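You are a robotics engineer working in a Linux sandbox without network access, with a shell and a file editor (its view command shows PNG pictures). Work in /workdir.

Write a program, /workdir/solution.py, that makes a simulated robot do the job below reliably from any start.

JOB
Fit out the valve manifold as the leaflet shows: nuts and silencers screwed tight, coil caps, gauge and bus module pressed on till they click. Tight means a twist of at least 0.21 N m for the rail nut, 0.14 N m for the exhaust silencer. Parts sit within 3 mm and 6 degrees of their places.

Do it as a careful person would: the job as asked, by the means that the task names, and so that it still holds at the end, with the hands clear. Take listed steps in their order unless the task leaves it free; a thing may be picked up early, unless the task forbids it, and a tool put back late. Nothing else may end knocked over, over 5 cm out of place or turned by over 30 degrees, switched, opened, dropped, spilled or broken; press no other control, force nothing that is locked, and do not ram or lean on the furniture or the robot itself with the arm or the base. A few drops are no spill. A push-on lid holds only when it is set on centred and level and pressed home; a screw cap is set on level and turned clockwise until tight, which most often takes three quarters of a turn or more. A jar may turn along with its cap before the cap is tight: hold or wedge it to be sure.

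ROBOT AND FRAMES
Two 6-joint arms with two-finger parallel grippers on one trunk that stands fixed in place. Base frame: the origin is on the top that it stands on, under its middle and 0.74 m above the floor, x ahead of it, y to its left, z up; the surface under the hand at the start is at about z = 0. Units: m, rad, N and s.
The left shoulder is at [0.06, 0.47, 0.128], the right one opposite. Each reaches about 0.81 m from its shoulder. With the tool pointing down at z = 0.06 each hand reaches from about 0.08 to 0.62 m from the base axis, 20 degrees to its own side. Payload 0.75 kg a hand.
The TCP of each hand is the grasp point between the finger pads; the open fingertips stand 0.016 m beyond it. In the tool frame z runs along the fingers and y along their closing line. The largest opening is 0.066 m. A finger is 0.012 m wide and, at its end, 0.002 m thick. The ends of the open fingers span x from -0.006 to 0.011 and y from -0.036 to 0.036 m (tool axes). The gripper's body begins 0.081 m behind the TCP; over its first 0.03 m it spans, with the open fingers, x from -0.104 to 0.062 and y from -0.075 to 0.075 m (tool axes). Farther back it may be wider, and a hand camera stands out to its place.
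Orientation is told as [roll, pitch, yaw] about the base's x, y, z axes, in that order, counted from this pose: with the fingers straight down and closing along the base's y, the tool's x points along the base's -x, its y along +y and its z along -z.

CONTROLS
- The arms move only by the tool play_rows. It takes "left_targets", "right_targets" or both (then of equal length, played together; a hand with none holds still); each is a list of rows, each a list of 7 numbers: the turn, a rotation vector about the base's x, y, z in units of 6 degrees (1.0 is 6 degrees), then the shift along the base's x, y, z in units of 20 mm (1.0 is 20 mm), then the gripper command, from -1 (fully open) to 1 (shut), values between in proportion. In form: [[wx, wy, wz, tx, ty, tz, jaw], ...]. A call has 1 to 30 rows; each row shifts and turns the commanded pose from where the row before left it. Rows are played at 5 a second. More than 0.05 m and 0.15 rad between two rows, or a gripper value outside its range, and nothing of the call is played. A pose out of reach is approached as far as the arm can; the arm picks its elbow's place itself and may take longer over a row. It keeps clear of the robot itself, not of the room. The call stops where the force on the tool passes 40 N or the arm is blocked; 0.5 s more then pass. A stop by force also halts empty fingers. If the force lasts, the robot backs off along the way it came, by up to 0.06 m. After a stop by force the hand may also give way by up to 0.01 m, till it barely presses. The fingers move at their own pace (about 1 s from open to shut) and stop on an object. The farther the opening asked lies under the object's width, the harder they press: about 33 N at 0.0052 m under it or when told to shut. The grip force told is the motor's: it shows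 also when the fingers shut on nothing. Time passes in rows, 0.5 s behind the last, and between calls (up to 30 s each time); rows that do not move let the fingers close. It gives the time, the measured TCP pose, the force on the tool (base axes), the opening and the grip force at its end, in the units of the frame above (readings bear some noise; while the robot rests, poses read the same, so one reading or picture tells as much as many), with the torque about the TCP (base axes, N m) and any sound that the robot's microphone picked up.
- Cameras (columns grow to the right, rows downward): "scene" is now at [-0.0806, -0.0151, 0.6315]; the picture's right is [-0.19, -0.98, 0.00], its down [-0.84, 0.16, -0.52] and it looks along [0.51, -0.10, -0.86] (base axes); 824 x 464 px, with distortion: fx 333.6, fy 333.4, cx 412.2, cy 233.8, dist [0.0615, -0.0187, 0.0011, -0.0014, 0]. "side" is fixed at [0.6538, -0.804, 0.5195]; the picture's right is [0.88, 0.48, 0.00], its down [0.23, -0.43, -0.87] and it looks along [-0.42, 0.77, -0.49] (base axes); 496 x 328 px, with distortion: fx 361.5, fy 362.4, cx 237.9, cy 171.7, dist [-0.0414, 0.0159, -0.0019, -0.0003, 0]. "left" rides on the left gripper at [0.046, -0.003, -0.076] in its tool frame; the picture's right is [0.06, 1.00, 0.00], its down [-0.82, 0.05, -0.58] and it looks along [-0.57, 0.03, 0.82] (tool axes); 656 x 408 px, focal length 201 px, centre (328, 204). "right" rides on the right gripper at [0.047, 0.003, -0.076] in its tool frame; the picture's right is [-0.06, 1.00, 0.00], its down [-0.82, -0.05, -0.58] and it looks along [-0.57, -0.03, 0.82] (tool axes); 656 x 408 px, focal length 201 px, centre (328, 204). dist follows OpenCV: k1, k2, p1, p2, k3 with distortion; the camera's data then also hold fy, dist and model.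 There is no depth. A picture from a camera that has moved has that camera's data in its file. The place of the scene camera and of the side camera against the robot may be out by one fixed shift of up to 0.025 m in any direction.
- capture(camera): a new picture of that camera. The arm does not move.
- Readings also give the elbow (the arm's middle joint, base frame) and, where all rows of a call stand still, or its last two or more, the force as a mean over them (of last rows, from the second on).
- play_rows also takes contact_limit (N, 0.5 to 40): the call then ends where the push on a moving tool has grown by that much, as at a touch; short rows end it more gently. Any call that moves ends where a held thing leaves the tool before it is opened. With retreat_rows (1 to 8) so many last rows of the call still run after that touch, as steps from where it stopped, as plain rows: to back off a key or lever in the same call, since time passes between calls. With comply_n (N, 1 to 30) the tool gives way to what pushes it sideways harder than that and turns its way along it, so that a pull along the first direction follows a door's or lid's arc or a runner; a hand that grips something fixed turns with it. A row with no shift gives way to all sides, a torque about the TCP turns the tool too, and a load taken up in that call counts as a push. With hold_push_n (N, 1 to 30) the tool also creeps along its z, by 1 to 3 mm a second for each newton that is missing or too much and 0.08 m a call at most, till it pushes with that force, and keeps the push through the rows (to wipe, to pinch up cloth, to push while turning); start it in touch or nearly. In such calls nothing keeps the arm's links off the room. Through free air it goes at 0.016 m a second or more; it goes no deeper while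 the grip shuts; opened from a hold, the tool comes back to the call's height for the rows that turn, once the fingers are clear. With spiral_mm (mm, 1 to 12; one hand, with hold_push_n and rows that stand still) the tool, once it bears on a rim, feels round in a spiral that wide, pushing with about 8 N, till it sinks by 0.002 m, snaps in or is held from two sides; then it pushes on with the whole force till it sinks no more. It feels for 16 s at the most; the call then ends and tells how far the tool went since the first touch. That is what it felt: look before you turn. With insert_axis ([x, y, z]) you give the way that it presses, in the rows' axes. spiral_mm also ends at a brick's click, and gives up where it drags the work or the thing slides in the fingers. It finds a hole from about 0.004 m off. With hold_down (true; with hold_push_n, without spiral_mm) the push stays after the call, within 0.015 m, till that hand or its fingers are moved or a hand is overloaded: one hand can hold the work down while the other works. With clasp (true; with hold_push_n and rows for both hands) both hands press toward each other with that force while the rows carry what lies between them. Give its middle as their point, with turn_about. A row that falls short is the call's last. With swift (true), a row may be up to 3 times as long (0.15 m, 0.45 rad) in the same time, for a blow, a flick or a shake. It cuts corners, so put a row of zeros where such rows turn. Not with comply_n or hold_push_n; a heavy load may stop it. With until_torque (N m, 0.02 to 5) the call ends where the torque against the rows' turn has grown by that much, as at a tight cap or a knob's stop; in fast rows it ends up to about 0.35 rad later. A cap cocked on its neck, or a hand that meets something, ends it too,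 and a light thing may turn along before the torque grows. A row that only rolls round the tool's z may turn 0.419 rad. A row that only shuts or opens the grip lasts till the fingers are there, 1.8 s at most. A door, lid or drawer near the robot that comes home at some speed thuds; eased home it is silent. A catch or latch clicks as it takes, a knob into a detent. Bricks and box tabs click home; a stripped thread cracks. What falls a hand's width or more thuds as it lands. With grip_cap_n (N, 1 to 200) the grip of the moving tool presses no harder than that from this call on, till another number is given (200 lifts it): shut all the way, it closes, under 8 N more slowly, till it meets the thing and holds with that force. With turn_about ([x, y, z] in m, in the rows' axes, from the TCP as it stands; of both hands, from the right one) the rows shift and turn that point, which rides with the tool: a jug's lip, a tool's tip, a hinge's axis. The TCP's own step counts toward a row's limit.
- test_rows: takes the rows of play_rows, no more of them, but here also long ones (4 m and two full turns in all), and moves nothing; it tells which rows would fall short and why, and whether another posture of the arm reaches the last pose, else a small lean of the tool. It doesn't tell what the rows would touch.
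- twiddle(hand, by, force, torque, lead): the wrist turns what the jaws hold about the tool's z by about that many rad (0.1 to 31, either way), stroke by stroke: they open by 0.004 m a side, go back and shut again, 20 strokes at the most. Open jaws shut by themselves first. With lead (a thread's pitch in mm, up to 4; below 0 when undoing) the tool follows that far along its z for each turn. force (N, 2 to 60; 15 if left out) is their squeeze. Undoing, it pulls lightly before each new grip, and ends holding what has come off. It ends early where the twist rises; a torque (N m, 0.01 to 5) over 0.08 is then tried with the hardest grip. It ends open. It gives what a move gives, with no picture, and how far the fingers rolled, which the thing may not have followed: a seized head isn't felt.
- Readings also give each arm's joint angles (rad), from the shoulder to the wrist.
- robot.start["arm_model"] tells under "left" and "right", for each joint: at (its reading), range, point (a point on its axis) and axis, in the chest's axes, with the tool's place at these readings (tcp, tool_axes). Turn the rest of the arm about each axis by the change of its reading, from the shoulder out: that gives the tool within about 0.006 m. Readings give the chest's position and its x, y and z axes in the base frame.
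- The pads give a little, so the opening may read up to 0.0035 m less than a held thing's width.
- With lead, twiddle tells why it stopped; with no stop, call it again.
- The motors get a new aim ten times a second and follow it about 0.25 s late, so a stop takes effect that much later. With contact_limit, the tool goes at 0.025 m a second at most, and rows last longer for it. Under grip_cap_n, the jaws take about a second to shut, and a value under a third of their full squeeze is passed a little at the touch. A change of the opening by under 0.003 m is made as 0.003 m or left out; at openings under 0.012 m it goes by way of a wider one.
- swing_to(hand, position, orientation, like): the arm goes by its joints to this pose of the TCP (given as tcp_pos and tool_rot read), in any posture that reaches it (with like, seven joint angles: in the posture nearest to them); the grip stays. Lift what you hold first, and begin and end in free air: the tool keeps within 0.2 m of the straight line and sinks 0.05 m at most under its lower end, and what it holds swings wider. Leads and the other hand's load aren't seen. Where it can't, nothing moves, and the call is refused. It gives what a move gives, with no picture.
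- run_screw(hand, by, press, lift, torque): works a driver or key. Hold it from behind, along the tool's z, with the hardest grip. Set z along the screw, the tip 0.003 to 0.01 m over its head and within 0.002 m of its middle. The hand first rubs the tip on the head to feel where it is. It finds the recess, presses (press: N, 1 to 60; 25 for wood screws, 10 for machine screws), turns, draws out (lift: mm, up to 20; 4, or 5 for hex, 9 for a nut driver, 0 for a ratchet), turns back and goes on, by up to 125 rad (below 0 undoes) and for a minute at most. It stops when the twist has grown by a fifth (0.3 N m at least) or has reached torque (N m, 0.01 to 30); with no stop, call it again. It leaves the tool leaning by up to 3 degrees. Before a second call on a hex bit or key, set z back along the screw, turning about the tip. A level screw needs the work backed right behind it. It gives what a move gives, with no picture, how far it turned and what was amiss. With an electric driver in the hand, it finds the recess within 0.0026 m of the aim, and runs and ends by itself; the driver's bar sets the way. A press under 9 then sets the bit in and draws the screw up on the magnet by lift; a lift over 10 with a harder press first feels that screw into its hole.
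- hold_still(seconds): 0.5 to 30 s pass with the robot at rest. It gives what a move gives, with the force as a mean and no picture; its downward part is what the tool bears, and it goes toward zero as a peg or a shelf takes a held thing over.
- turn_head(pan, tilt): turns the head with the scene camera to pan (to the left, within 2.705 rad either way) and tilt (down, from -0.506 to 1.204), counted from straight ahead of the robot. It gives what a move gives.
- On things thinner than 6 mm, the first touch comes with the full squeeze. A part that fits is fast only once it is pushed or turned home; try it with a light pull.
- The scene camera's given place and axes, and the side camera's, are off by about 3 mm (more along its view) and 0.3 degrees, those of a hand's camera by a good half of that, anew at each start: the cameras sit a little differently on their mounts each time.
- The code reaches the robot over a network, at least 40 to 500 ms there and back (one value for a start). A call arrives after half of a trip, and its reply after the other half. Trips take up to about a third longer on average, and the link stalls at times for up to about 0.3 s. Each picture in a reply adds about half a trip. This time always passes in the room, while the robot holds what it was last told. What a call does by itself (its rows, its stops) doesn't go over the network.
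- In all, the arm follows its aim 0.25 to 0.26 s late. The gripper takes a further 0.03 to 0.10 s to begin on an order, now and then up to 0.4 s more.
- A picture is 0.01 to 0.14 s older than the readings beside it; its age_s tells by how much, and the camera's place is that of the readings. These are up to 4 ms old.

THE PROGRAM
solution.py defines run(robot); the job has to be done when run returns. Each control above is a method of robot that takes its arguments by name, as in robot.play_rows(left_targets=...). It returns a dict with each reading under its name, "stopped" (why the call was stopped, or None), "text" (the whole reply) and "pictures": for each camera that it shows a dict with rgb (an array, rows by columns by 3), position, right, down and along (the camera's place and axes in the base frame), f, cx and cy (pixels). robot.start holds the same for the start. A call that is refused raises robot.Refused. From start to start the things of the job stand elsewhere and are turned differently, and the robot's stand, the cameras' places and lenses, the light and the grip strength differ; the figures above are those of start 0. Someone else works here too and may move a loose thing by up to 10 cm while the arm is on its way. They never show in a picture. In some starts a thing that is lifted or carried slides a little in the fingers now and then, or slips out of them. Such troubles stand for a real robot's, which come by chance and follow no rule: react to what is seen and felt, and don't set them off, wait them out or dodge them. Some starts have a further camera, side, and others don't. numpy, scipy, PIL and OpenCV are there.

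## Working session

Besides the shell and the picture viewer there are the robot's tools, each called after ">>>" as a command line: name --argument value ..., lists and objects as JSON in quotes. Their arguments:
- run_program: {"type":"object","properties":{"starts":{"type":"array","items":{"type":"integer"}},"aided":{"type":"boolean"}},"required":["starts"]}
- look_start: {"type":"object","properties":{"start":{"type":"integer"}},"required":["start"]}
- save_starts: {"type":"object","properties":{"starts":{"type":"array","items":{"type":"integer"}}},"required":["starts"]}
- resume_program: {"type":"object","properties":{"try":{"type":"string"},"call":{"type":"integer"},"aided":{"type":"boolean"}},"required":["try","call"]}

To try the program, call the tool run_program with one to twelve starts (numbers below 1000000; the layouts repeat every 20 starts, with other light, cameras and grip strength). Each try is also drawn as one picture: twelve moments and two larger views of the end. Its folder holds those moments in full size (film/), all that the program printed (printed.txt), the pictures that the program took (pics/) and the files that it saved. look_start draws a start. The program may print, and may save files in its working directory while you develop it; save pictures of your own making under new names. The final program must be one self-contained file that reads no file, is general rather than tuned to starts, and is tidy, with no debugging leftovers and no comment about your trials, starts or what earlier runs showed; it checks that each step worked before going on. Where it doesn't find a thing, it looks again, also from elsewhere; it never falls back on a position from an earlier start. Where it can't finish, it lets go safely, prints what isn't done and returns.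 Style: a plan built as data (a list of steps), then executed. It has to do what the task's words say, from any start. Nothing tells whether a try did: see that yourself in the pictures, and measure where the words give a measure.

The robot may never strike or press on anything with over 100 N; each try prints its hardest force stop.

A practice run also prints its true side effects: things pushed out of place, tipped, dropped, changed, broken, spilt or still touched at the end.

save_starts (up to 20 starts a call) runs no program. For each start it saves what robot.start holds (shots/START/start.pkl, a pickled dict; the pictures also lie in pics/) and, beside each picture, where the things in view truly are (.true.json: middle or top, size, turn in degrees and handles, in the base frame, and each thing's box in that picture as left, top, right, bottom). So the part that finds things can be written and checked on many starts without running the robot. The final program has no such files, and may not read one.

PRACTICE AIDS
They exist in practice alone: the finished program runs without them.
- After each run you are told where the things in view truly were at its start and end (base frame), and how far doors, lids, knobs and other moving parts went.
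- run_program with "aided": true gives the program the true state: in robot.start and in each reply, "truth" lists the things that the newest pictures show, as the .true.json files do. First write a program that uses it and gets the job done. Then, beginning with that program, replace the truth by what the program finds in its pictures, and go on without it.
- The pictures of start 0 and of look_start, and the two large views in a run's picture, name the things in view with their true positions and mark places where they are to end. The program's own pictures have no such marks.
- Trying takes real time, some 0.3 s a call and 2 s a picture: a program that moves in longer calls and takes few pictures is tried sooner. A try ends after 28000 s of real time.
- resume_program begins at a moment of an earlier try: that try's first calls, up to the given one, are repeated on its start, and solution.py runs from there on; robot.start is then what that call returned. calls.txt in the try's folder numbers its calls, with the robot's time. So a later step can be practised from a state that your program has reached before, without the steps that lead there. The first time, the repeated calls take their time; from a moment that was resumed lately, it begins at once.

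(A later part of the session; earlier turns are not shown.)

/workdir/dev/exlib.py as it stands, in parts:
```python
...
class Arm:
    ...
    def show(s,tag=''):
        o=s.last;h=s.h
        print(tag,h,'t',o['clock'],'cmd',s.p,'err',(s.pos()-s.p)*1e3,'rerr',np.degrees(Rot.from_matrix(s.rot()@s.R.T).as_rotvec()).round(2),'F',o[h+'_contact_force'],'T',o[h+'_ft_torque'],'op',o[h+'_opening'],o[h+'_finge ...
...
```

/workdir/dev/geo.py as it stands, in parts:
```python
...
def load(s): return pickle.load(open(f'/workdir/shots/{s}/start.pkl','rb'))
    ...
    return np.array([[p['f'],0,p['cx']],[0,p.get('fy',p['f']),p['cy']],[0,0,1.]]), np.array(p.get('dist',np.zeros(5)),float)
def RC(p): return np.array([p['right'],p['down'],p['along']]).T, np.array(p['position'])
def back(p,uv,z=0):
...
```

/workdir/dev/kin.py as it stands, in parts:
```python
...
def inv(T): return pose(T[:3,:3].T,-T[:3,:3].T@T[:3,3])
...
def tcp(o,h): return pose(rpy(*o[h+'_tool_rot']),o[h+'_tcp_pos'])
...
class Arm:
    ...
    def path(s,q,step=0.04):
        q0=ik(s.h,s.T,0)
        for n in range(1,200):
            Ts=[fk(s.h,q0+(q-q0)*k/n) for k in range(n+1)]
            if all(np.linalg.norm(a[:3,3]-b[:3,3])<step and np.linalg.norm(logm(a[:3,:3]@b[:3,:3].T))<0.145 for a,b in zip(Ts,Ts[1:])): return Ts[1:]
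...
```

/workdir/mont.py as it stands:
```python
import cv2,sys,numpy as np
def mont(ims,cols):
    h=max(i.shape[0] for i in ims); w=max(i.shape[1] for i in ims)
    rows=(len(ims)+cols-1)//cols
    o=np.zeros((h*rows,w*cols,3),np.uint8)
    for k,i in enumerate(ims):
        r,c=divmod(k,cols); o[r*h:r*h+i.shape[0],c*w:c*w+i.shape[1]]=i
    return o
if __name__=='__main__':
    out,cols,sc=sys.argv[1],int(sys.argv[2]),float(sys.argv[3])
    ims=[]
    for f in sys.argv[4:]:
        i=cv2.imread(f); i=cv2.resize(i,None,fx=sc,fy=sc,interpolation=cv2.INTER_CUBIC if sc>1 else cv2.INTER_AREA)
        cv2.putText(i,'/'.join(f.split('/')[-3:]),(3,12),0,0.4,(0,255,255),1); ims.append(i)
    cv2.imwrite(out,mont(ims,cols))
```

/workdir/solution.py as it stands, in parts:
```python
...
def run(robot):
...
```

View /workdir/v/a.png

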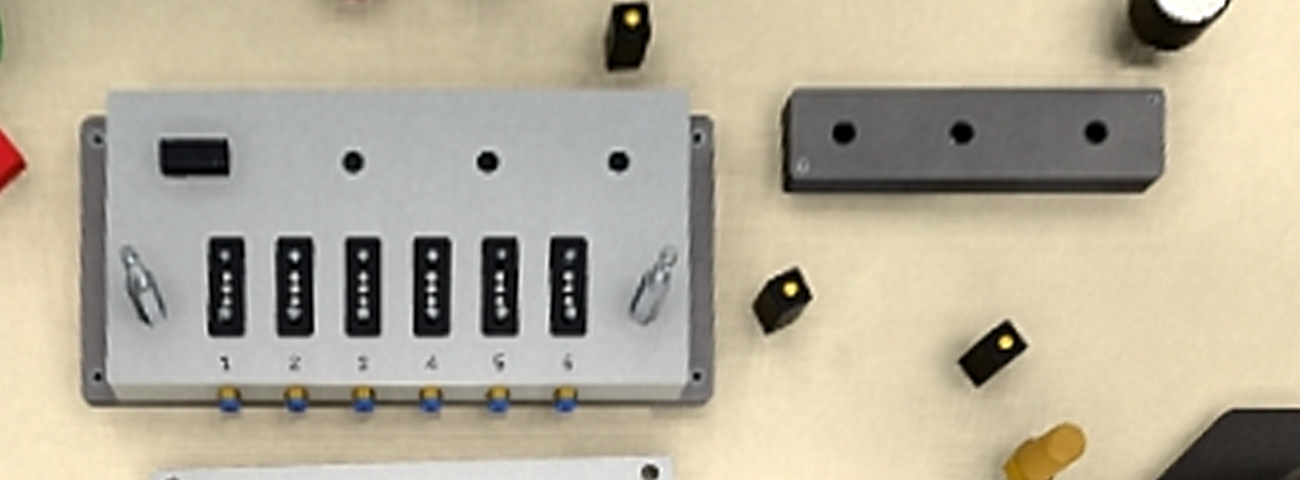

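```bash
cd /workdir; mkdir -p src
cat > src/a_geometry.py <<'E'
"""Fits out the valve manifold as its leaflet shows.

The arms' readings are too coarse for the fits, so the hand cameras guide every grasp and every
insertion: models of the manifold and the parts are matched to the edges in each picture.
PLAN, at the end, lists the steps; run() carries them out and checks each before the next.
"""
import itertools
from dataclasses import dataclass, field

import cv2
import numpy as np
from scipy.spatial import ConvexHull

cv2.setNumThreads(1)

# ------------------------------------------------------------------------------------ geometry

MM = 1e-3
DEG = np.pi / 180
UP = np.array([0.0, 0.0, 1.0])
DOWNWARD = np.diag([-1.0, 1.0, -1.0])
norm = np.linalg.norm


def unit(v):
    return v / np.maximum(norm(v, axis=-1, keepdims=True), 1e-12)


def rot(vector):
    return cv2.Rodrigues(np.array(vector, float))[0]


def rotvec(R):
    axis = np.array([R[2, 1] - R[1, 2], R[0, 2] - R[2, 0], R[1, 0] - R[0, 1]]) / 2
    cosine = (np.trace(R[:3, :3]) - 1) / 2
    if cosine < -0.99:
        return cv2.Rodrigues(np.array(R[:3, :3]))[0].ravel()
    return unit(axis) * np.arctan2(norm(axis), cosine)


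def rot_x(a):
    return rot([a, 0, 0])


def rot_y(a):
    return rot([0, a, 0])


def rot_z(a):
    return rot([0, 0, a])


def rot_between(a, b):
    """The least turn that takes direction a to direction b."""
    axis = np.cross(a, b)
    return rot(unit(axis) * np.arctan2(norm(axis), np.dot(a, b)))


def pose(R=np.eye(3), p=(0, 0, 0)):
    T = np.eye(4)
    T[:3, :3], T[:3, 3] = R, p
    return T


def shift(x=0.0, y=0.0, z=0.0):
    return pose(p=(x, y, z))


def inverse(T):
    return pose(T[:3, :3].T, -T[:3, :3].T @ T[:3, 3])


def apply(T, points):
    return np.asarray(points) @ T[:3, :3].T + T[:3, 3]


def nudge(twist, centre):
    """The motion that turns by twist[:3] about centre and shifts by twist[3:]."""
    R = rot(twist[:3])
    return pose(R, centre - R @ centre + twist[3:])


def twist_between(A, B):
    """The twist about A's origin that takes pose A to pose B."""
    return np.r_[rotvec(B[:3, :3] @ A[:3, :3].T), B[:3, 3] - A[:3, 3]]


def blend(A, B, share):
    return nudge(share * twist_between(A, B), A[:3, 3]) @ A


def heading(T):
    return np.arctan2(T[1, 0] - T[0, 1], T[0, 0] + T[1, 1])


def lean(T):
    return np.arccos(np.clip(T[2, 2], -1, 1))


def wrap(angle, period=2 * np.pi):
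    return (angle + period / 2) % period - period / 2
E
cat > src/b_solids.py <<'E'


# -------------------------------------------------------------------------------------- solids

# Each colour's mean and spread in (red over green, blue over green, brightness), as logarithms
# and against the colour of the table.
PALETTE = {
    "table": ((0.0, -0.02, -0.15), (0.04, 0.07, 0.40)),
    "metal": ((-0.08, 0.27, -0.15), (0.06, 0.10, 0.50)),
    "white": ((-0.02, 0.12, -0.10), (0.04, 0.08, 0.40)),
    "slate": ((-0.05, 0.30, -0.90), (0.08, 0.14, 0.40)),
    "black": ((-0.02, 0.10, -1.80), (0.12, 0.20, 0.40)),
    "red": ((1.30, 0.15, -0.90), (0.35, 0.25, 0.45)),
    "blue": ((-0.60, 0.80, -0.70), (0.25, 0.20, 0.45)),
    "green": ((-0.90, -0.35, -0.80), (0.30, 0.20, 0.45)),
    "brass": ((0.28, -0.85, -0.60), (0.12, 0.35, 0.40)),
    "yellow": ((0.15, -1.30, -0.45), (0.10, 0.45, 0.40)),
}
COLOUR = {name: index for index, name in enumerate(PALETTE)}
MAX_FACES = 26


class Solid:
    """The convex hull of some corners (given in mm), with points spread along its edges."""

    def __init__(self, corners, colour, spacing=1.6, tracked=True):
        self.corners = np.array(corners, float) * MM
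        self.colour = COLOUR[colour]
        self.middle = (self.corners.min(0) + self.corners.max(0)) / 2
        self.radius = norm(self.corners - self.middle, axis=1).max()
        hull = ConvexHull(self.corners)
        _, first, face = np.unique(hull.equations.round(5) + 0.0, axis=0, return_index=True,
                                   return_inverse=True)
        face = face.ravel()
        self.planes = hull.equations[first]
        self.edges = np.zeros((0, 4, 3))
        for a, neighbours in enumerate(hull.neighbors if tracked else []):
            for opposite, b in enumerate(neighbours):
                if face[a] < face[b]:
                    start, end = self.corners[np.delete(hull.simplices[a], opposite)]
                    self.add_edge(start, end, self.planes[[face[a], face[b]], :3], spacing * MM)

    def add_edge(self, start, end, normals, spacing):
        """Each row of edges holds a point, the stretch it stands for and both faces' normals."""
        length = norm(end - start)
        if length > 0.75 * MM:
            count = max(1, round(length / spacing))
            step = (end - start) / count
            rows = [[start + (k + 0.5) * step, step, *normals] for k in range(count)]
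            self.edges = np.concatenate([self.edges, rows])


def block(x, y, z, colour, cut=0.0, **options):
    """A box over the ranges x, y and z; cut takes off its upright corners."""
    outline = {(a + da * dx, b + db * dy) for a, da in zip(x, (cut, -cut))
               for b, db in zip(y, (cut, -cut)) for dx, dy in ((1, 0), (0, 1))}
    return Solid([(*xy, h) for xy in sorted(outline) for h in z], colour, **options)


def drum(radius, z, colour, at=(0, 0), sides=24, top=None, **options):
    """An upright cylinder or cone; with six sides, radius is half the width across the flats."""
    angles = (np.arange(sides) + 0.5) * 2 * np.pi / sides
    stretch = np.cos(np.pi / sides) ** (-1 if sides == 6 else -2 / 3)
    ring = np.c_[np.cos(angles), np.sin(angles)] * stretch
    rings = zip((radius, top or radius), z)
    return Solid([(*(at + r * xy), h) for r, h in rings for xy in ring], colour, **options)


def both(half, middle=0.0):
    return middle - half, middle + half


class Shape:
    """A rigid thing made of solids, packed into arrays."""

    def __init__(self, *solids):
        self.solids = solids
        self.planes = np.array([np.resize(s.planes, (MAX_FACES, 4)) for s in solids])
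        self.middles = np.array([s.middle for s in solids])
        self.radii = np.array([s.radius for s in solids])
        self.colours = np.array([s.colour for s in solids])
        self.corners = np.concatenate([s.corners for s in solids])
        self.edges = np.concatenate([s.edges for s in solids])
        self.sharp = np.einsum("ij,ij->i", self.edges[:, 2], self.edges[:, 3]) < 0.3
        self.low, self.high = self.corners.min(0), self.corners.max(0)
        self.middle = (self.low + self.high) / 2
        self.radius = norm(self.corners - self.middle, axis=1).max()

    def edges_facing(self, eye):
        """Indices of the outline and the creases that face an eye in the shape's frame."""
        view = eye - self.edges[:, 0]
        a, b = (np.einsum("ij,ij->i", view, self.edges[:, k]) > 0 for k in (2, 3))
        return np.flatnonzero((a != b) | (a & self.sharp))

    def distance(self, points):
        """A lower bound on how far each point, in the shape's frame, lies outside it."""
        heights = self.planes[:, :, :3] @ points.T + self.planes[:, :, 3:]
        return heights.max(1).min(0)


def cast(placed, eye, rays):
    """Where unit rays from eye first meet one of the (shape, pose) pairs.

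    Gives each ray's range, colour, face normal and index into placed (-1 for none).
    """
    normals, gaps, middles = [], [], []
    for shape, T in placed:
        normals.append(shape.planes[:, :, :3] @ T[:3, :3].T)
        gaps.append(shape.planes[:, :, 3] + normals[-1] @ (eye - T[:3, 3]))
        middles.append(apply(T, shape.middles) - eye)
    normals, gaps, middles = (np.concatenate(a).astype("f4") for a in (normals, gaps, middles))
    radii = np.concatenate([shape.radii for shape, _ in placed])
    colours = np.concatenate([shape.colours for shape, _ in placed])
    owners = np.concatenate([[k] * len(shape.radii) for k, (shape, _) in enumerate(placed)])
    rays = rays.astype("f4")
    tangent = (middles ** 2).sum(1) - radii ** 2
    ray, solid = np.nonzero(rays @ middles.T > np.where(tangent > 0, np.abs(tangent) ** 0.5, -9))
    slope = (normals[solid] @ rays[ray, :, None])[:, :, 0]
    reach = -gaps[solid] / np.where(slope == 0, 1e-12, slope)
    entries = np.where(slope < 0, reach, -np.inf)
    face = entries.argmax(1)
    entry = entries[np.arange(len(face)), face]
    hits = np.flatnonzero((entry > 0) & (entry < np.where(slope >= 0, reach, np.inf).min(1)))
    hits = hits[np.argsort(-entry[hits])]
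    ranges, normal = np.full(len(rays), np.inf), np.tile(UP, (len(rays), 1))
    colour, owner = np.full(len(rays), COLOUR["table"]), np.full(len(rays), -1)
    ranges[ray[hits]] = entry[hits]
    normal[ray[hits]] = normals[solid[hits], face[hits]]
    colour[ray[hits]] = colours[solid[hits]]
    owner[ray[hits]] = owners[solid[hits]]
    return ranges, colour, normal, owner
E
cat > src/d_vision.py <<'E'


# ------------------------------------------------------------------------------------ pictures

def sample(image, uv):
    """The image's values at the places uv, an array of any shape that ends in (column, row)."""
    flat = np.nan_to_num(uv.reshape(-1, 2)).clip(-9, 9999).astype("f4")
    grid = np.resize(flat, (len(flat) // 256 + 1, 256, 2))
    values = cv2.remap(image, grid, None, cv2.INTER_LINEAR, borderMode=cv2.BORDER_REPLICATE)
    values = values.reshape(-1, *image.shape[2:])[:len(flat)]
    return values.reshape(*uv.shape[:-1], *image.shape[2:])


def table_colour(rgb):
    """The colour of the lit table: the warmest of the picture's large pale areas."""
    pixels = cv2.resize(rgb, None, fx=0.2, fy=0.2, interpolation=cv2.INTER_AREA).reshape(-1, 3) + 1
    red, blue = np.log(pixels[:, 0] / pixels[:, 1]), np.log(pixels[:, 2] / pixels[:, 1])
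    pale = (np.abs(red) < 0.25) & (np.abs(blue + 0.1) < 0.33) & (pixels[:, 1] > 80)
    if pale.sum() < 50:
        return np.array([200.0, 195.0, 165.0], "f4")
    pixels, warmth = pixels[pale], (red - blue)[pale]
    pixels = pixels[warmth > np.percentile(warmth, 93) - 0.1]
    pixels = pixels[pixels[:, 1] >= np.median(pixels[:, 1])]
    return np.median(pixels, axis=0)


class Picture:
    """One picture with its camera. A hand's camera also knows its fingers, which hide things."""

    MEANS, SPREADS = (np.array(column, "f4") for column in zip(*PALETTE.values()))

    def __init__(self, data):
        self.rgb = np.asarray(data["rgb"], "f4")
        self.size = np.array(self.rgb.shape[1::-1])
        self.focal = np.array([data["f"], data.get("fy", data["f"])])
        self.centre = np.array([data["cx"], data["cy"]]) - 0.5
        self.dist = np.array(data.get("dist", np.zeros(5)), float)
        axes = np.array([data["right"], data["down"], data["along"]]).T
        self.pose = pose(rot(rotvec(axes)), data["position"])
        self.riders = []
        balanced = self.rgb / table_colour(self.rgb)
        self.smooth = cv2.GaussianBlur(balanced, (0, 0), 0.6)
        red, green, blue = cv2.split(np.log(self.smooth + 0.08))
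        self.tones = cv2.merge([red - green, blue - green, np.log(self.smooth.mean(2) + 0.08)])

    def project(self, points):
        """Pixels of points in the camera's frame."""
        xy = points[..., :2] / np.maximum(points[..., 2:], 1e-3)
        if self.dist.any():
            k1, k2, p1, p2, k3 = self.dist
            r2 = np.minimum((xy ** 2).sum(-1, keepdims=True), 3.5)
            radial = 1 + r2 * (k1 + r2 * (k2 + r2 * k3)) + 2 * (xy @ [[p2], [p1]])
            xy = xy * radial + r2 * [p2, p1]
        return xy * self.focal + self.centre

    def pixels(self, points):
        return self.project(apply(inverse(self.pose), points))

    def rays(self, uv):
        """Unit rays, in the camera's frame, through pixels."""
        xy = (np.reshape(uv, (-1, 2)) - self.centre) / self.focal
        if self.dist.any() and len(xy):
            xy = cv2.undistortPoints(xy[:, None], np.eye(3), self.dist)[:, 0]
        return unit(np.c_[xy, np.ones(len(xy))])

    def on_level(self, uv, height):
        """The points at a height that the pixels show."""
        rays, eye = self.rays(uv) @ self.pose[:3, :3].T, self.pose[:3, 3]
        return eye + rays * ((height - eye[2]) / np.minimum(rays[:, 2:], -1e-3))

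    def holds(self, uv, margin=3):
        return ((uv >= margin) & (uv < self.size - margin)).all(-1)

    def likeness(self, tones, colour):
        """How well tones go with a colour, from 0 to 1."""
        misfit = (((tones - self.MEANS[colour]) / self.SPREADS[colour]) ** 2).sum(-1)
        return 1 / (1 + (misfit / 12) ** 2)

    def in_view(self, placed):
        """The (shape, pose) pairs in the camera's frame, followed by what rides with it."""
        to_camera = inverse(self.pose)
        return [(shape, to_camera @ T) for shape, T in placed] + self.riders


@dataclass
class Outline:
    """The visible edge points of some placed shapes, and the colours due on either side."""
    owner: np.ndarray
    local: np.ndarray
    uv: np.ndarray
    normal: np.ndarray
    weight: np.ndarray
    sides: np.ndarray


def outline(picture, placed, tracked):
    """The outline of those placed shapes whose indices are in tracked."""
    placed = picture.in_view(placed)
    owner, local, points, ends = [], [], [], []
    for k in tracked:
        shape, T = placed[k]
        edges = shape.edges[shape.edges_facing(inverse(T)[:3, 3])]
        owner.append(np.full(len(edges), k))
        local.append(edges[:, 0])
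        points.append(apply(T, edges[:, 0]))
        ends.append(apply(T, edges[:, 0] + edges[:, 1]))
    owner, local, points, ends = map(np.concatenate, (owner, local, points, ends))
    uv = picture.project(points)
    along = picture.project(ends) - uv
    keep = picture.holds(uv) & (points[:, 2] > 0.02)
    owner, local, points, uv, along = (a[keep] for a in (owner, local, points, uv, along))
    normal = unit(along[:, ::-1] * [1, -1])
    probes = np.concatenate([uv, uv - 1.3 * normal, uv + 1.3 * normal])
    ranges, colour, face, hit = (a.reshape(3, len(uv), *a.shape[1:])
                                 for a in cast(placed, np.zeros(3), picture.rays(probes)))
    keep = ranges[0] > norm(points, axis=1) - 0.7 * MM
    keep &= (hit[1] == owner) | (hit[2] == owner)
    alike = colour[1] == colour[2]
    keep &= ~alike | (((face[1] * face[2]).sum(1) < 0.5) & (colour[1] != COLOUR["black"]))
    weight = np.minimum(norm(along, axis=1) / 3, 1.2) * np.where(alike, 0.4, 1.0)
    return Outline(*(a[keep] for a in (owner, local, uv, normal, weight, colour[1:].T)))


def edge_candidates(picture, line, span, count=3):
    """The best edges across each outline point: their offsets, merits and steps in brightness."""
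    steps = np.arange(-span - 3, span + 3.01, 0.5)
    places = line.uv[:, None] + steps[:, None] * line.normal[:, None]
    aside = line.normal[:, None, ::-1] * [0.9, -0.9]
    profile = sum(sample(picture.smooth, places + k * aside) for k in (-1, 0, 1)) / 3
    change = profile[:, 3:] + profile[:, 2:-1] - profile[:, 1:-2] - profile[:, :-3]
    strength = norm(change, axis=2)
    tones = sample(picture.tones, places)
    before, after = (picture.likeness(tones, line.sides[:, k, None]) for k in (0, 1))
    left, middle, right = strength[:, 3:-5], strength[:, 4:-4], strength[:, 5:-3]
    agreement = (np.maximum(before[:, :-11], before[:, 2:-9])
                 * np.maximum(after[:, 9:-2], after[:, 11:]))
    merit = middle ** 2 / (middle ** 2 + 0.12 ** 2) * agreement
    merit *= (middle > left) & (middle >= right)
    vertex = 0.25 * (right - left) / np.maximum(2 * middle - left - right, 1e-6)
    offsets = steps[5:-6] + 0.25 + vertex.clip(-0.25, 0.25)
    shade = profile.mean(2) + 0.03
    contrast = (shade[:, 10:-1] - shade[:, 1:-10]) / (shade[:, 10:-1] + shade[:, 1:-10])
    best = np.argsort(-merit, axis=1)[:, :count]
    return [np.take_along_axis(a, best, 1) for a in (offsets, merit, contrast)]


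@dataclass
class Sighting:
    """A shape to match to a picture.

    freedom is a 6 x n matrix whose columns are the twists, about the shape's middle, by which
    its pose is in doubt; None means that it stands still in the room. A carried shape moves
    with the camera. support and extent come out of the match: the share of its outline that was
    found, and how much outline was due.
    """
    shape: Shape
    pose: np.ndarray
    freedom: np.ndarray = None
    carried: bool = False
    trust: float = 1.0
    support: float = 0.0
    extent: float = 0.0
    doubt: np.ndarray = None


def match(picture, sightings, camera_freedom=None, pivot=None, spans=(7, 3, 2)):
    """Moves the camera and the sightings so that their outlines fall on the picture's edges.

    The camera's freedom is about pivot. Gives the covariance that is left of its twist.
    """
    camera_freedom = np.zeros((6, 0)) if camera_freedom is None else camera_freedom
    pivot = picture.pose[:3, 3].copy() if pivot is None else pivot
    freedoms = [camera_freedom] + [np.zeros((6, 0)) if s.freedom is None else s.freedom
                                   for s in sightings]
    stops = np.cumsum([0] + [f.shape[1] for f in freedoms])
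    slots = [slice(a, b) for a, b in zip(stops, stops[1:])]
    camera, starts = picture.pose.copy(), [s.pose.copy() for s in sightings]
    middles = [apply(s.pose, s.shape.middle) for s in sightings]
    tracked = [k for k, s in enumerate(sightings) if s.trust > 0]
    trust = np.array([s.trust for s in sightings])
    state = np.zeros(stops[-1] + 1)
    information = np.eye(len(state))

    def place():
        motion = nudge(camera_freedom @ state[slots[0]], pivot)
        picture.pose = motion @ camera
        for s, start, middle, freedom, slot in zip(sightings, starts, middles, freedoms[1:],
                                                   slots[1:]):
            s.pose = nudge(freedom @ state[slot], middle) @ start if freedom.size else start
            if s.carried:
                s.pose = motion @ s.pose

    def linearise(line):
        """How far each point now lies along its search line, and the slopes of that."""
        points = np.zeros_like(line.local)
        for k in tracked:
            points[line.owner == k] = apply(sightings[k].pose, line.local[line.owner == k])
        seen = apply(inverse(picture.pose), points)
        across = line.normal * picture.focal / seen[:, 2:]
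        pull = np.c_[across, -(across * seen[:, :2]).sum(1) / seen[:, 2]] @ picture.pose[:3, :3].T
        slopes = np.zeros((len(points), len(state)))
        for k in tracked:
            rows = line.owner == k
            movers = [(1, middles[k], k + 1)] + [(-1, pivot, 0)] * (not sightings[k].carried)
            for sign, centre, index in movers:
                if freedoms[index].size:
                    lever = np.c_[np.cross(points[rows] - centre, pull[rows]), pull[rows]]
                    slopes[rows, slots[index]] = sign * lever @ freedoms[index]
        return ((picture.project(seen) - line.uv) * line.normal).sum(1), slopes

    for span in spans:
        line = outline(picture, [(s.shape, s.pose) for s in sightings], tracked)
        if len(line.uv) < 3:
            found = np.zeros(len(line.uv))
            break
        offsets, merit, contrast = edge_candidates(picture, line, span)
        for width in np.geomspace(span / 2, 0.55, 6 if span > 3 else 3):
            moved, slopes = linearise(line)
            gaps = offsets - moved[:, None] - BLOOM * state[-1] * contrast
            shares = merit * np.exp(-0.5 * (gaps / width) ** 2)
            found = np.minimum(2.5 * (merit * (np.abs(gaps) < 1.1)).max(1), 1)
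            total = shares.sum(1) + 1e-9
            slopes[:, -1] = BLOOM * (shares * contrast).sum(1) / total
            weight = line.weight * trust[line.owner] * total / (total + 0.15) / width ** 2
            information = slopes.T @ (slopes * weight[:, None]) + np.eye(len(state))
            wanted = (shares * gaps).sum(1) / total
            state += np.linalg.solve(information, slopes.T @ (weight * wanted) - state)
            place()
    covariance = np.linalg.inv(information)
    doubts = [f @ covariance[slot, slot] @ f.T for f, slot in zip(freedoms, slots)]
    for k in tracked:
        weight = line.weight * (line.owner == k)
        sightings[k].extent = weight.sum()
        sightings[k].support = weight @ found / max(weight.sum(), 1e-9)
        sightings[k].doubt = doubts[k + 1]
    picture.bloom = BLOOM * state[-1]  # DEV
    return doubts[0]


BLOOM = 0.3
E
cat > src/c_shapes.py <<'E'


# -------------------------------------------------------------------------------------- shapes

STATIONS = [(34 * k - 85, -24) for k in range(6)]
STUDS = [(-122, -37), (122, -37)]
PORTS = [(-22, 38), (45, 38), (111, 38)]
CONNECTOR = (-101, 38)
DECK = 30


def manifold_shape():
    def above(low, high):
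        return DECK + low, DECK + high

    solids = [block(both(145), both(73), (5, DECK), "metal", spacing=4),
              block(both(163), both(73), (0, 5), "slate", cut=3, tracked=False),
              block(both(16, CONNECTOR[0]), both(7, CONNECTOR[1]), above(0, 7), "black")]
    for x, y in STATIONS:
        solids += [block(both(9, x), both(25, y), above(0, 0.4), "black", cut=1.2, spacing=2.5),
                   block(both(5, x), (-86, -73), (12, 24), "brass", tracked=False),
                   drum(3, above(0, 7), "metal", (x, y - 15), sides=8, tracked=False),
                   drum(2, above(0, 7), "metal", (x, y + 15), sides=8, tracked=False)]
    for at in STUDS:
        solids += [drum(6, above(0, 35), "metal", at, sides=6, tracked=False),
                   drum(4, above(35, 62), "metal", at, sides=8, tracked=False)]
    solids += [drum(5.3, above(0, 0.05), "black", at, sides=16) for at in PORTS]
    return Shape(*solids)


MANIFOLD = manifold_shape()
E
cat > build.py <<'E'
import glob,sys,re
dev='final' not in sys.argv
files=sorted(glob.glob('/workdir/src/[a-y]_*.py'))
s=''.join(open(f).read() for f in files)
if dev:
    open('/workdir/dev/sol.py','w').write(s)
    for a in sys.argv[1:]: s+='\n\n'+open(a).read()
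    if len(sys.argv)>1: open('/workdir/solution.py','w').write(s)
else:
    s=''.join(l for l in s.splitlines(True) if not l.rstrip().endswith('# DEV'))
    open('/workdir/solution.py','w').write(s)
compile(s,'s','exec')
E
python3 build.py; cd dev; python3 -c "
from kin import *
import sys; sys.path.append('..')
from mont import mont
L=pickle.load(open(f'../runs/004_start0/log.pkl','rb'))
ims=[]
for jaw in (-1,0.9):
  P=[e for e in L if e[0]=='pic' and e[1]=='right' and e[3]==jaw]
  print([e[4]['right_opening'] for e in P])
  m=np.mean([e[5]['rgb'][:,:,::-1] for e in P],0); m=(255*(m/255)**0.5).astype('u1')
  m=cv2.resize(m[140:,:340],None,fx=2.5,fy=2.5,interpolation=cv2.INTER_CUBIC); ims.append(m)
cv2.imwrite('../v/a.png',mont(ims,2))
"
```

```text
[0.066, 0.066, 0.066, 0.066, 0.0658, 0.0658]
[0.0032, 0.0027, 0.0027, 0.0027, 0.0045, 0.0035, 0.0035]
```

View /workdir/v/a.png

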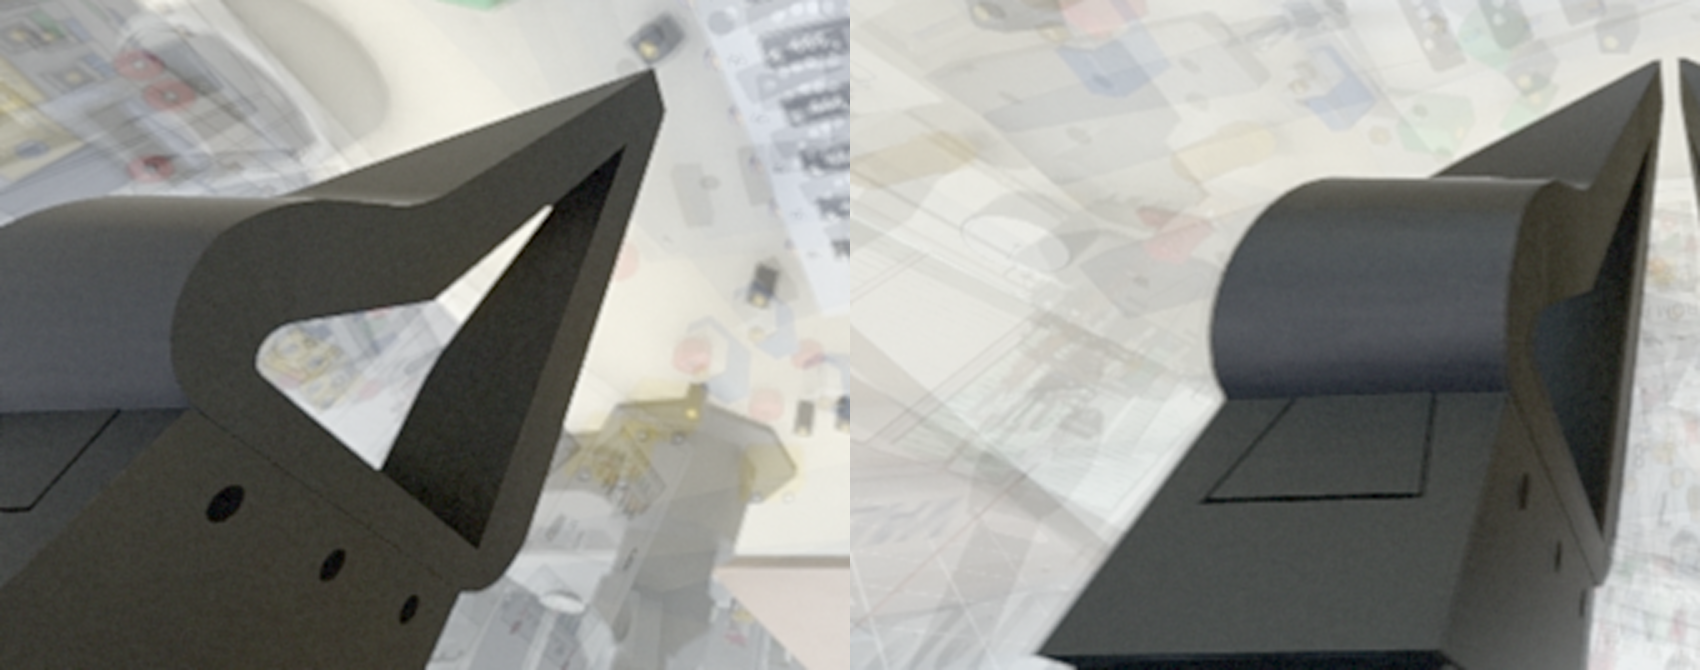

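```bash
cd /workdir/dev; python3 -c "
from kin import *
np.set_printoptions(precision=1,suppress=True,linewidth=200)
C=np.array([46.6,2.9,-76.2]);R=np.array([[-0.06,0.998,0.001],[-0.817,-0.048,-0.574],[-0.573,-0.035,0.819]]).T
def ray(u,v): return R@np.array([(u/2.5-328)/200.7,(v/2.5+140-204)/200.7,1])
for n,(u,v) in dict(tip1=(654,68),tip2=(664,110),kink=(430,203),a=(320,203),b=(240,220),c=(185,280),d=(171,340),e=(188,408),far1=(528,540),far2=(495,582),far3=(460,592),base=(0,590),base2=(420,668),h1=(626,146),h2=(438,298),h3=(257,360),h4=(478,548)).items():
    r=ray(u,v);print(n,C+r*(-33-C[1])/r[1])
# outer corner of the bulge, shut
e=C+ray(188,408)*(-33-C[1])/ray(188,408)[1]
for u,v in((1225-850,400),(1508-850,392)):
  r=ray(u,v);print(C+r*(e[2]-C[2])/r[2])
# outer edge line from two silhouette planes
n1=np.cross(ray(648,69),ray(275,198));n2=np.cross(ray(1655-850,61),ray(1435-850,177));C2=C+[0,-31.4,0]
for z in (16,0,-20,-40,-55):
  print(z,np.linalg.solve([n1,n2,[0,0,1]],[n1@C,n2@C2,z])+[0,33,0])
"
```

```text
tip1 [  6.  -33.   16.9]
tip2 [ -3.3 -33.   16.1]
kink [ 20.3 -33.  -42.3]
a [ 26.3 -33.  -49.5]
b [ 28.5 -33.  -53.7]
c [ 27.6 -33.  -57.5]
d [ 25.5 -33.  -59.8]
e [ 22.  -33.  -61.6]
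far1 [-17.1 -33.  -55.1]
far2 [-14.1 -33.  -59.5]
far3 [ -9.3 -33.  -61.5]
base [ 21.9 -33.  -69.4]
base2 [ -8.6 -33.  -66.5]
h1 [  1.5 -33.   -4.8]
h2 [ 13.2 -33.  -46.9]
h3 [ 21.2 -33.  -58.2]
h4 [ -8.9 -33.  -58.3]
[ 22.2 -22.4 -61.6]
[ 22.1  -7.1 -61.6]
16 [ 6.4 -0.3 16. ]
0 [ 9.6 -7.1  0. ]
-20 [ 13.7 -15.7 -20. ]
-40 [ 17.8 -24.2 -40. ]
-55 [ 20.9 -30.7 -55. ]
```

```bash
cd /workdir/dev; python3 -c "
from kin import *
np.set_printoptions(precision=1,suppress=True,linewidth=200)
C=np.array([46.6,2.9,-76.2]);R=np.array([[-0.06,0.998,0.001],[-0.817,-0.048,-0.574],[-0.573,-0.035,0.819]]).T
def ray(u,v): return R@np.array([(u/2.5-328)/200.7,(v/2.5+140-204)/200.7,1])
C2=C+[0,-31.4,0]
def tri(a,b):
    t=np.linalg.lstsq(np.c_[ray(*a),-ray(*b)],C2-C,rcond=None)[0];return C+ray(*a)*t[0]
for n,(a,b) in dict(tip1=((654,68),(810,61)),tip2=((664,110),(812,104)),kink=((430,203),(740,187)),e=((188,408),(658,392)),far3=((460,592),(745,585)),h1=((626,146),(802,138)),h2=((438,298),(742,290)),h3=((257,360),(683,345)),h4=((478,548),(752,540)),mark=((30,510),(572,494)),mark2=((118,412),(585,395))).items(): print(n,tri(a,b)+[0,33,0])
e=tri((188,408),(658,392))
r=ray(375,400);print(C2+r*(e[2]-C[2])/r[2]+[0,33,0])
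for n,(u,v) in dict(a=(320,203),b=(240,220),c=(185,280),d=(171,340),far1=(528,540),far2=(495,582),base2=(420,668)).items():
    r=ray(u,v);print(n,C+r*(e[1]-C[1])/r[1]+[0,33,0])
"
```

```text
tip1 [ 5.9 -0.  16.9]
tip2 [-3.7 -0.3 16.9]
kink [ 16.5  -5.2 -37.4]
e [ 16.8  -7.6 -58.5]
far3 [-21.1  -7.6 -58.4]
h1 [-0.5 -1.6 -1.7]
h2 [  7.9  -5.7 -42.2]
h3 [ 16.2  -7.  -54.7]
h4 [-19.9  -7.1 -54.8]
mark [ 16.7 -10.9 -64.3]
mark2 [ 16.8 -12.3 -58.7]
[ 17.  -26.2 -58.5]
a [ 22.   -7.6 -43.8]
b [ 24.7  -7.6 -48.9]
c [ 23.6  -7.6 -53.6]
d [ 21.   -7.6 -56.4]
far1 [-30.6  -7.6 -50.6]
far2 [-27.1  -7.6 -56. ]
base2 [-20.4  -7.6 -64.5]
```

```bash
cd /workdir; cat >> src/c_shapes.py <<'E'


def finger_shape(side):
    """One finger in the tool frame, with the gripper shut."""
    def piece(*levels):
        return Solid([(x, side * y, z) for z, xs, ys in levels for x in xs for y in ys], "black",
                     tracked=False)

    return Shape(piece((16.5, (-5, 6.2), (0, 1.5)), (-44, (-28, 18.5), (5.8, 26.2))),
                 piece((-38, (-25, 17), (5.3, 24)), (-44, (-29, 23), (6, 26.5)),
                       (-49, (-31, 25.3), (6.5, 26.5)), (-55, (-29, 23.6), (7, 26.5)),
                       (-59, (-22, 18), (7, 26.5))),
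                 piece((-58, (-21, 17.3), (7, 26.5)), (-81, (-21, 17.3), (7, 26.5))))


FINGERS = {side: finger_shape(side) for side in (-1, 1)}


def fingers(tool, opening):
    return [(shape, tool @ shift(y=side * opening / 2)) for side, shape in FINGERS.items()]
E
cat >> src/d_vision.py <<'E'


def turn_to_fit(picture, placed, reach):
    """Turns a camera that may be far off, by up to reach, till the first shape roughly fits."""
    for step, gap in ((reach / 6, 4.0), (reach / 18, 2.5)):
        line = outline(picture, placed, [0])
        keep = np.flatnonzero(line.sides[:, 0] != line.sides[:, 1])
        keep = keep[::len(keep) // 200 + 1]
        if len(keep) < 10:
            return
        turns = np.array([rot(np.array(v) * step)
                          for v in itertools.product(range(-6, 7), range(-6, 7), range(-4, 5, 2))])
        score = line.weight[keep]
        for side, sign in enumerate((-1, 1)):
            uv = picture.project(picture.rays(line.uv[keep] + sign * gap * line.normal[keep]) @ turns)
            likeness = picture.likeness(sample(picture.tones, uv), line.sides[keep, side])
            score = score * np.where(picture.holds(uv), likeness, 0.5)
        picture.pose = picture.pose @ pose(turns[score.sum(1).argmax()])
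E
python3 build.py; cd dev; cat > vt.py <<'E'
import sys; sys.path[:0]=['/workdir','/workdir/dev']
import pickle,json,time
from sol import *
import sol,kin
from mont import mont
np.set_printoptions(precision=2,suppress=True,linewidth=200)
def draw(pic,placed,sc=2,tracked=None,box=None,gam=1):
    im=pic.rgb[:,:,::-1]
    if gam!=1: im=255*(im/255)**gam
    x0,y0,x1,y1=box or (0,0,*pic.size)
    im=cv2.warpAffine(im.astype('u1'),np.array([[sc,0,(0.5-x0)*sc-.5],[0,sc,(0.5-y0)*sc-.5]],float),(int((x1-x0)*sc),int((y1-y0)*sc)),flags=cv2.INTER_CUBIC)
    if placed:
        line=outline(pic,placed,tracked if tracked is not None else range(len(placed)))
        for u in line.uv: cv2.circle(im,tuple(int(v) for v in (((u-[x0,y0]+.5)*sc-.5)*16).round()),12,(255,0,255),-1,cv2.LINE_AA,4)
    return im
def label(im,t): cv2.putText(im,str(t),(3,12),0,0.42,(0,255,255),1); return im
def free(r,t): return np.diag(np.r_[np.broadcast_to(r,3)*DEG,np.broadcast_to(t,3)*MM])
def oldpic(e):
    pic=Picture(e[5]); h=e[1]; tool=kin.tcp(e[4],h); pic.tool=tool; pic.mount=inverse(tool)@pic.pose
    pic.riders=fingers(inverse(pic.mount),e[4][h+'_opening']); return pic
E
cat > t1.py <<'E'
from vt import *
out={};ims=[]
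for s,c in ((0,(0.345,-0.097)),(19,(0.244,-0.009)),(9,(0.334,0.109))):
    L=pickle.load(open(f'../runs/004_start{s}/log.pkl','rb'))
    M=pose(rot_z(-np.pi/2),[*c,0]); res=[]
    for k,e in enumerate([e for e in L if e[0]=='pic']):
        t=time.time();pic=oldpic(e); t1=time.time()
        turn_to_fit(pic,[(MANIFOLD,M)],10*DEG); t2=time.time()
        sg=Sighting(MANIFOLD,M)
        cov=match(pic,[sg],free(4,10),pivot=pic.tool[:3,3]-[0,0,.1],spans=(10,7,3,2))
        res.append((pic.pose,sg.support,sg.extent))
        if k%12==0: print(s,k,e[1],'%.2f %d bloom %.2f'%(sg.support,sg.extent,pic.bloom),twist_between(pic.tool,pic.pose@inverse(pic.mount))/([DEG]*3+[MM]*3),np.array([t1-t,t2-t1,time.time()-t2]),table_colour(pic.rgb))
        if k in(2,50): ims.append(draw(pic,[(MANIFOLD,M)],1.3,box=(0,0,656,260)))
    out[s]=res; print(np.array([r[1] for r in res]))
pickle.dump(out,open('t1.pkl','wb'))
cv2.imwrite('../v/a.png',mont(ims,2))
E
python3 t1.py
```

```text
0 0 left 0.96 720 bloom -0.75 [-1.74  0.44  2.07  4.28 -0.6   3.28] [0.02 0.09 0.05] [224.02 215.5  195.24]
0 12 left 0.95 503 bloom -0.75 [-0.85  1.04  2.19  6.15 -1.86  4.59] [0.01 0.07 0.05] [237.32 228.16 208.6 ]
0 24 left 0.97 270 bloom -0.54 [-1.18  2.61  2.51 10.82 -0.78  3.99] [0.01 0.06 0.02] [221.28 212.68 193.76]
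0 36 right 0.98 375 bloom -0.14 [ 2.03  6.15 -3.77  8.21 -3.78  8.61] [0.01 0.08 0.03] [229.24 224.88 204.2 ]
0 48 right 0.95 646 bloom -0.51 [ 3.37  4.7  -4.49  8.75  2.62  8.08] [0.01 0.09 0.06] [229.   225.12 206.28]
0 60 right 0.98 772 bloom -0.35 [ 2.73  4.23 -3.65  3.11 -1.69  5.41] [0.01 0.08 0.05] [232.26 228.4  208.2 ]
0 72 right 0.93 87 bloom -0.16 [ 3.58  3.26 -5.51  1.76  1.63 -2.07] [0.01 0.04 0.01] [246.38 242.1  220.64]
[0.96 0.95 0.95 0.98 0.98 0.95 0.94 0.95 0.96 0.96 0.97 0.95 0.95 0.96 0.96 0.96 0.96 0.96 0.94 0.95 0.92 0.94 0.95 0.97 0.97 0.97 0.98 0.98 0.94 0.98 0.93 0.94 0.96 0.92 0.92 0.92 0.98 0.96 0.96
 0.96 0.98 0.97 0.97 0.93 0.96 0.94 0.98 0.98 0.95 0.97 0.99 0.98 0.97 0.98 0.99 0.94 0.97 0.97 0.96 0.98 0.98 0.98 0.98 0.98 0.95 0.96 0.98 0.97 0.98 0.96 0.98 0.76 0.93 0.84]
19 0 left 0.97 741 bloom -0.86 [ -3.84   5.5    4.49  -5.16 -14.08   7.26] [0.02 0.08 0.05] [215.16 209.64 187.76]
19 12 left 0.94 238 bloom -0.67 [-5.22  7.34  3.32  3.22 -7.76  2.36] [0.01 0.05 0.02] [197.76 192.12 170.24]
19 24 left 0.99 552 bloom -0.43 [ -3.59   5.69   4.78  -3.24 -13.76  12.04] [0.01 0.07 0.04] [225.48 218.84 195.56]
19 36 left 0.95 267 bloom -0.78 [ -4.41   6.65   4.46  -3.33 -12.37  10.71] [0.01 0.06 0.02] [216.44 211.42 188.96]
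19 48 right 0.97 465 bloom 0.10 [-1.11 -0.57 -2.69 11.47 -8.34  0.02] [0.01 0.07 0.03] [246.36 231.4  196.2 ]
19 60 right 0.96 518 bloom 0.15 [-1.02 -1.39 -2.38 12.5  -8.05  2.43] [0.01 0.07 0.03] [251.88 237.   201.48]
19 72 right 0.98 656 bloom 0.05 [-2.16 -0.72 -2.22 12.01 -9.25 -0.79] [0.01 0.08 0.05] [255.24 246.76 210.4 ]
[0.97 0.96 0.92 0.81 0.92 0.95 0.95 0.95 0.96 0.96 0.97 0.95 0.94 0.94 0.95 0.91 0.91 0.94 0.9  0.94 0.94 0.96 0.93 0.92 0.99 0.97 0.96 0.97 0.98 0.96 0.95 0.95 0.97 0.95 0.95 0.96 0.95 0.95 0.96
 0.99 0.99 0.97 0.86 0.94 0.94 0.95 0.94 0.95 0.97 0.95 0.96 0.95 0.96 0.95 0.97 0.96 0.96 0.98 0.99 0.99 0.96 0.98 0.99 0.98 0.99 0.99 0.98 0.93 0.94 0.97 0.99 0.92 0.98 0.98 0.98 0.98 0.98]
9 0 left 0.97 724 bloom -0.51 [ 0.48  2.38 -1.51 -2.42 11.68  1.39] [0.01 0.08 0.04] [179.92 176.04 157.6 ]
9 12 left 0.98 457 bloom -0.51 [ 0.22  3.04 -1.91  1.14 13.57  2.98] [0.01 0.08 0.04] [168.04 164.78 147.36]
9 24 left 0.92 737 bloom -0.30 [-0.1   1.44 -1.87 -4.49 14.63  2.31] [0.01 0.08 0.05] [175.72 172.08 154.12]
9 36 left 0.98 624 bloom -0.55 [ 0.57  2.26 -1.69 -1.76 10.94  3.93] [0.01 0.07 0.04] [156.44 153.04 136.68]
9 48 right 0.96 664 bloom -0.12 [-1.01  0.24  2.78 -1.17  6.76  0.73] [0.01 0.07 0.05] [141.92 142.32 125.42]
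9 60 right 0.97 406 bloom 0.01 [-2.34  1.53  2.54  0.8   5.74 -0.26] [0.01 0.08 0.03] [161.36 161.92 143.8 ]
9 72 right 0.95 514 bloom -0.15 [-2.86 -0.44  2.28 -0.74  6.7   1.39] [0.01 0.07 0.05] [156.56 157.14 138.64]
[0.97 0.97 0.94 0.97 0.95 0.92 0.91 0.92 0.97 0.95 0.98 0.93 0.98 0.91 0.75 0.93 0.89 0.91 0.96 0.95 0.85 0.96 0.98 0.94 0.92 0.92 0.93 0.92 0.96 0.92 0.94 0.97 0.98 0.98 0.98 0.98 0.98 0.98 1.
 0.83 0.95 0.95 0.99 0.93 0.93 0.92 0.94 0.93 0.96 0.93 0.97 0.96 0.95 0.96 0.94 0.96 0.94 0.96 0.96 0.98 0.97 0.99 0.97 0.99 0.99 0.99 1.   1.   0.97 0.97 0.92 0.95 0.95 0.89 0.9  0.89 0.93 0.9 ]
```

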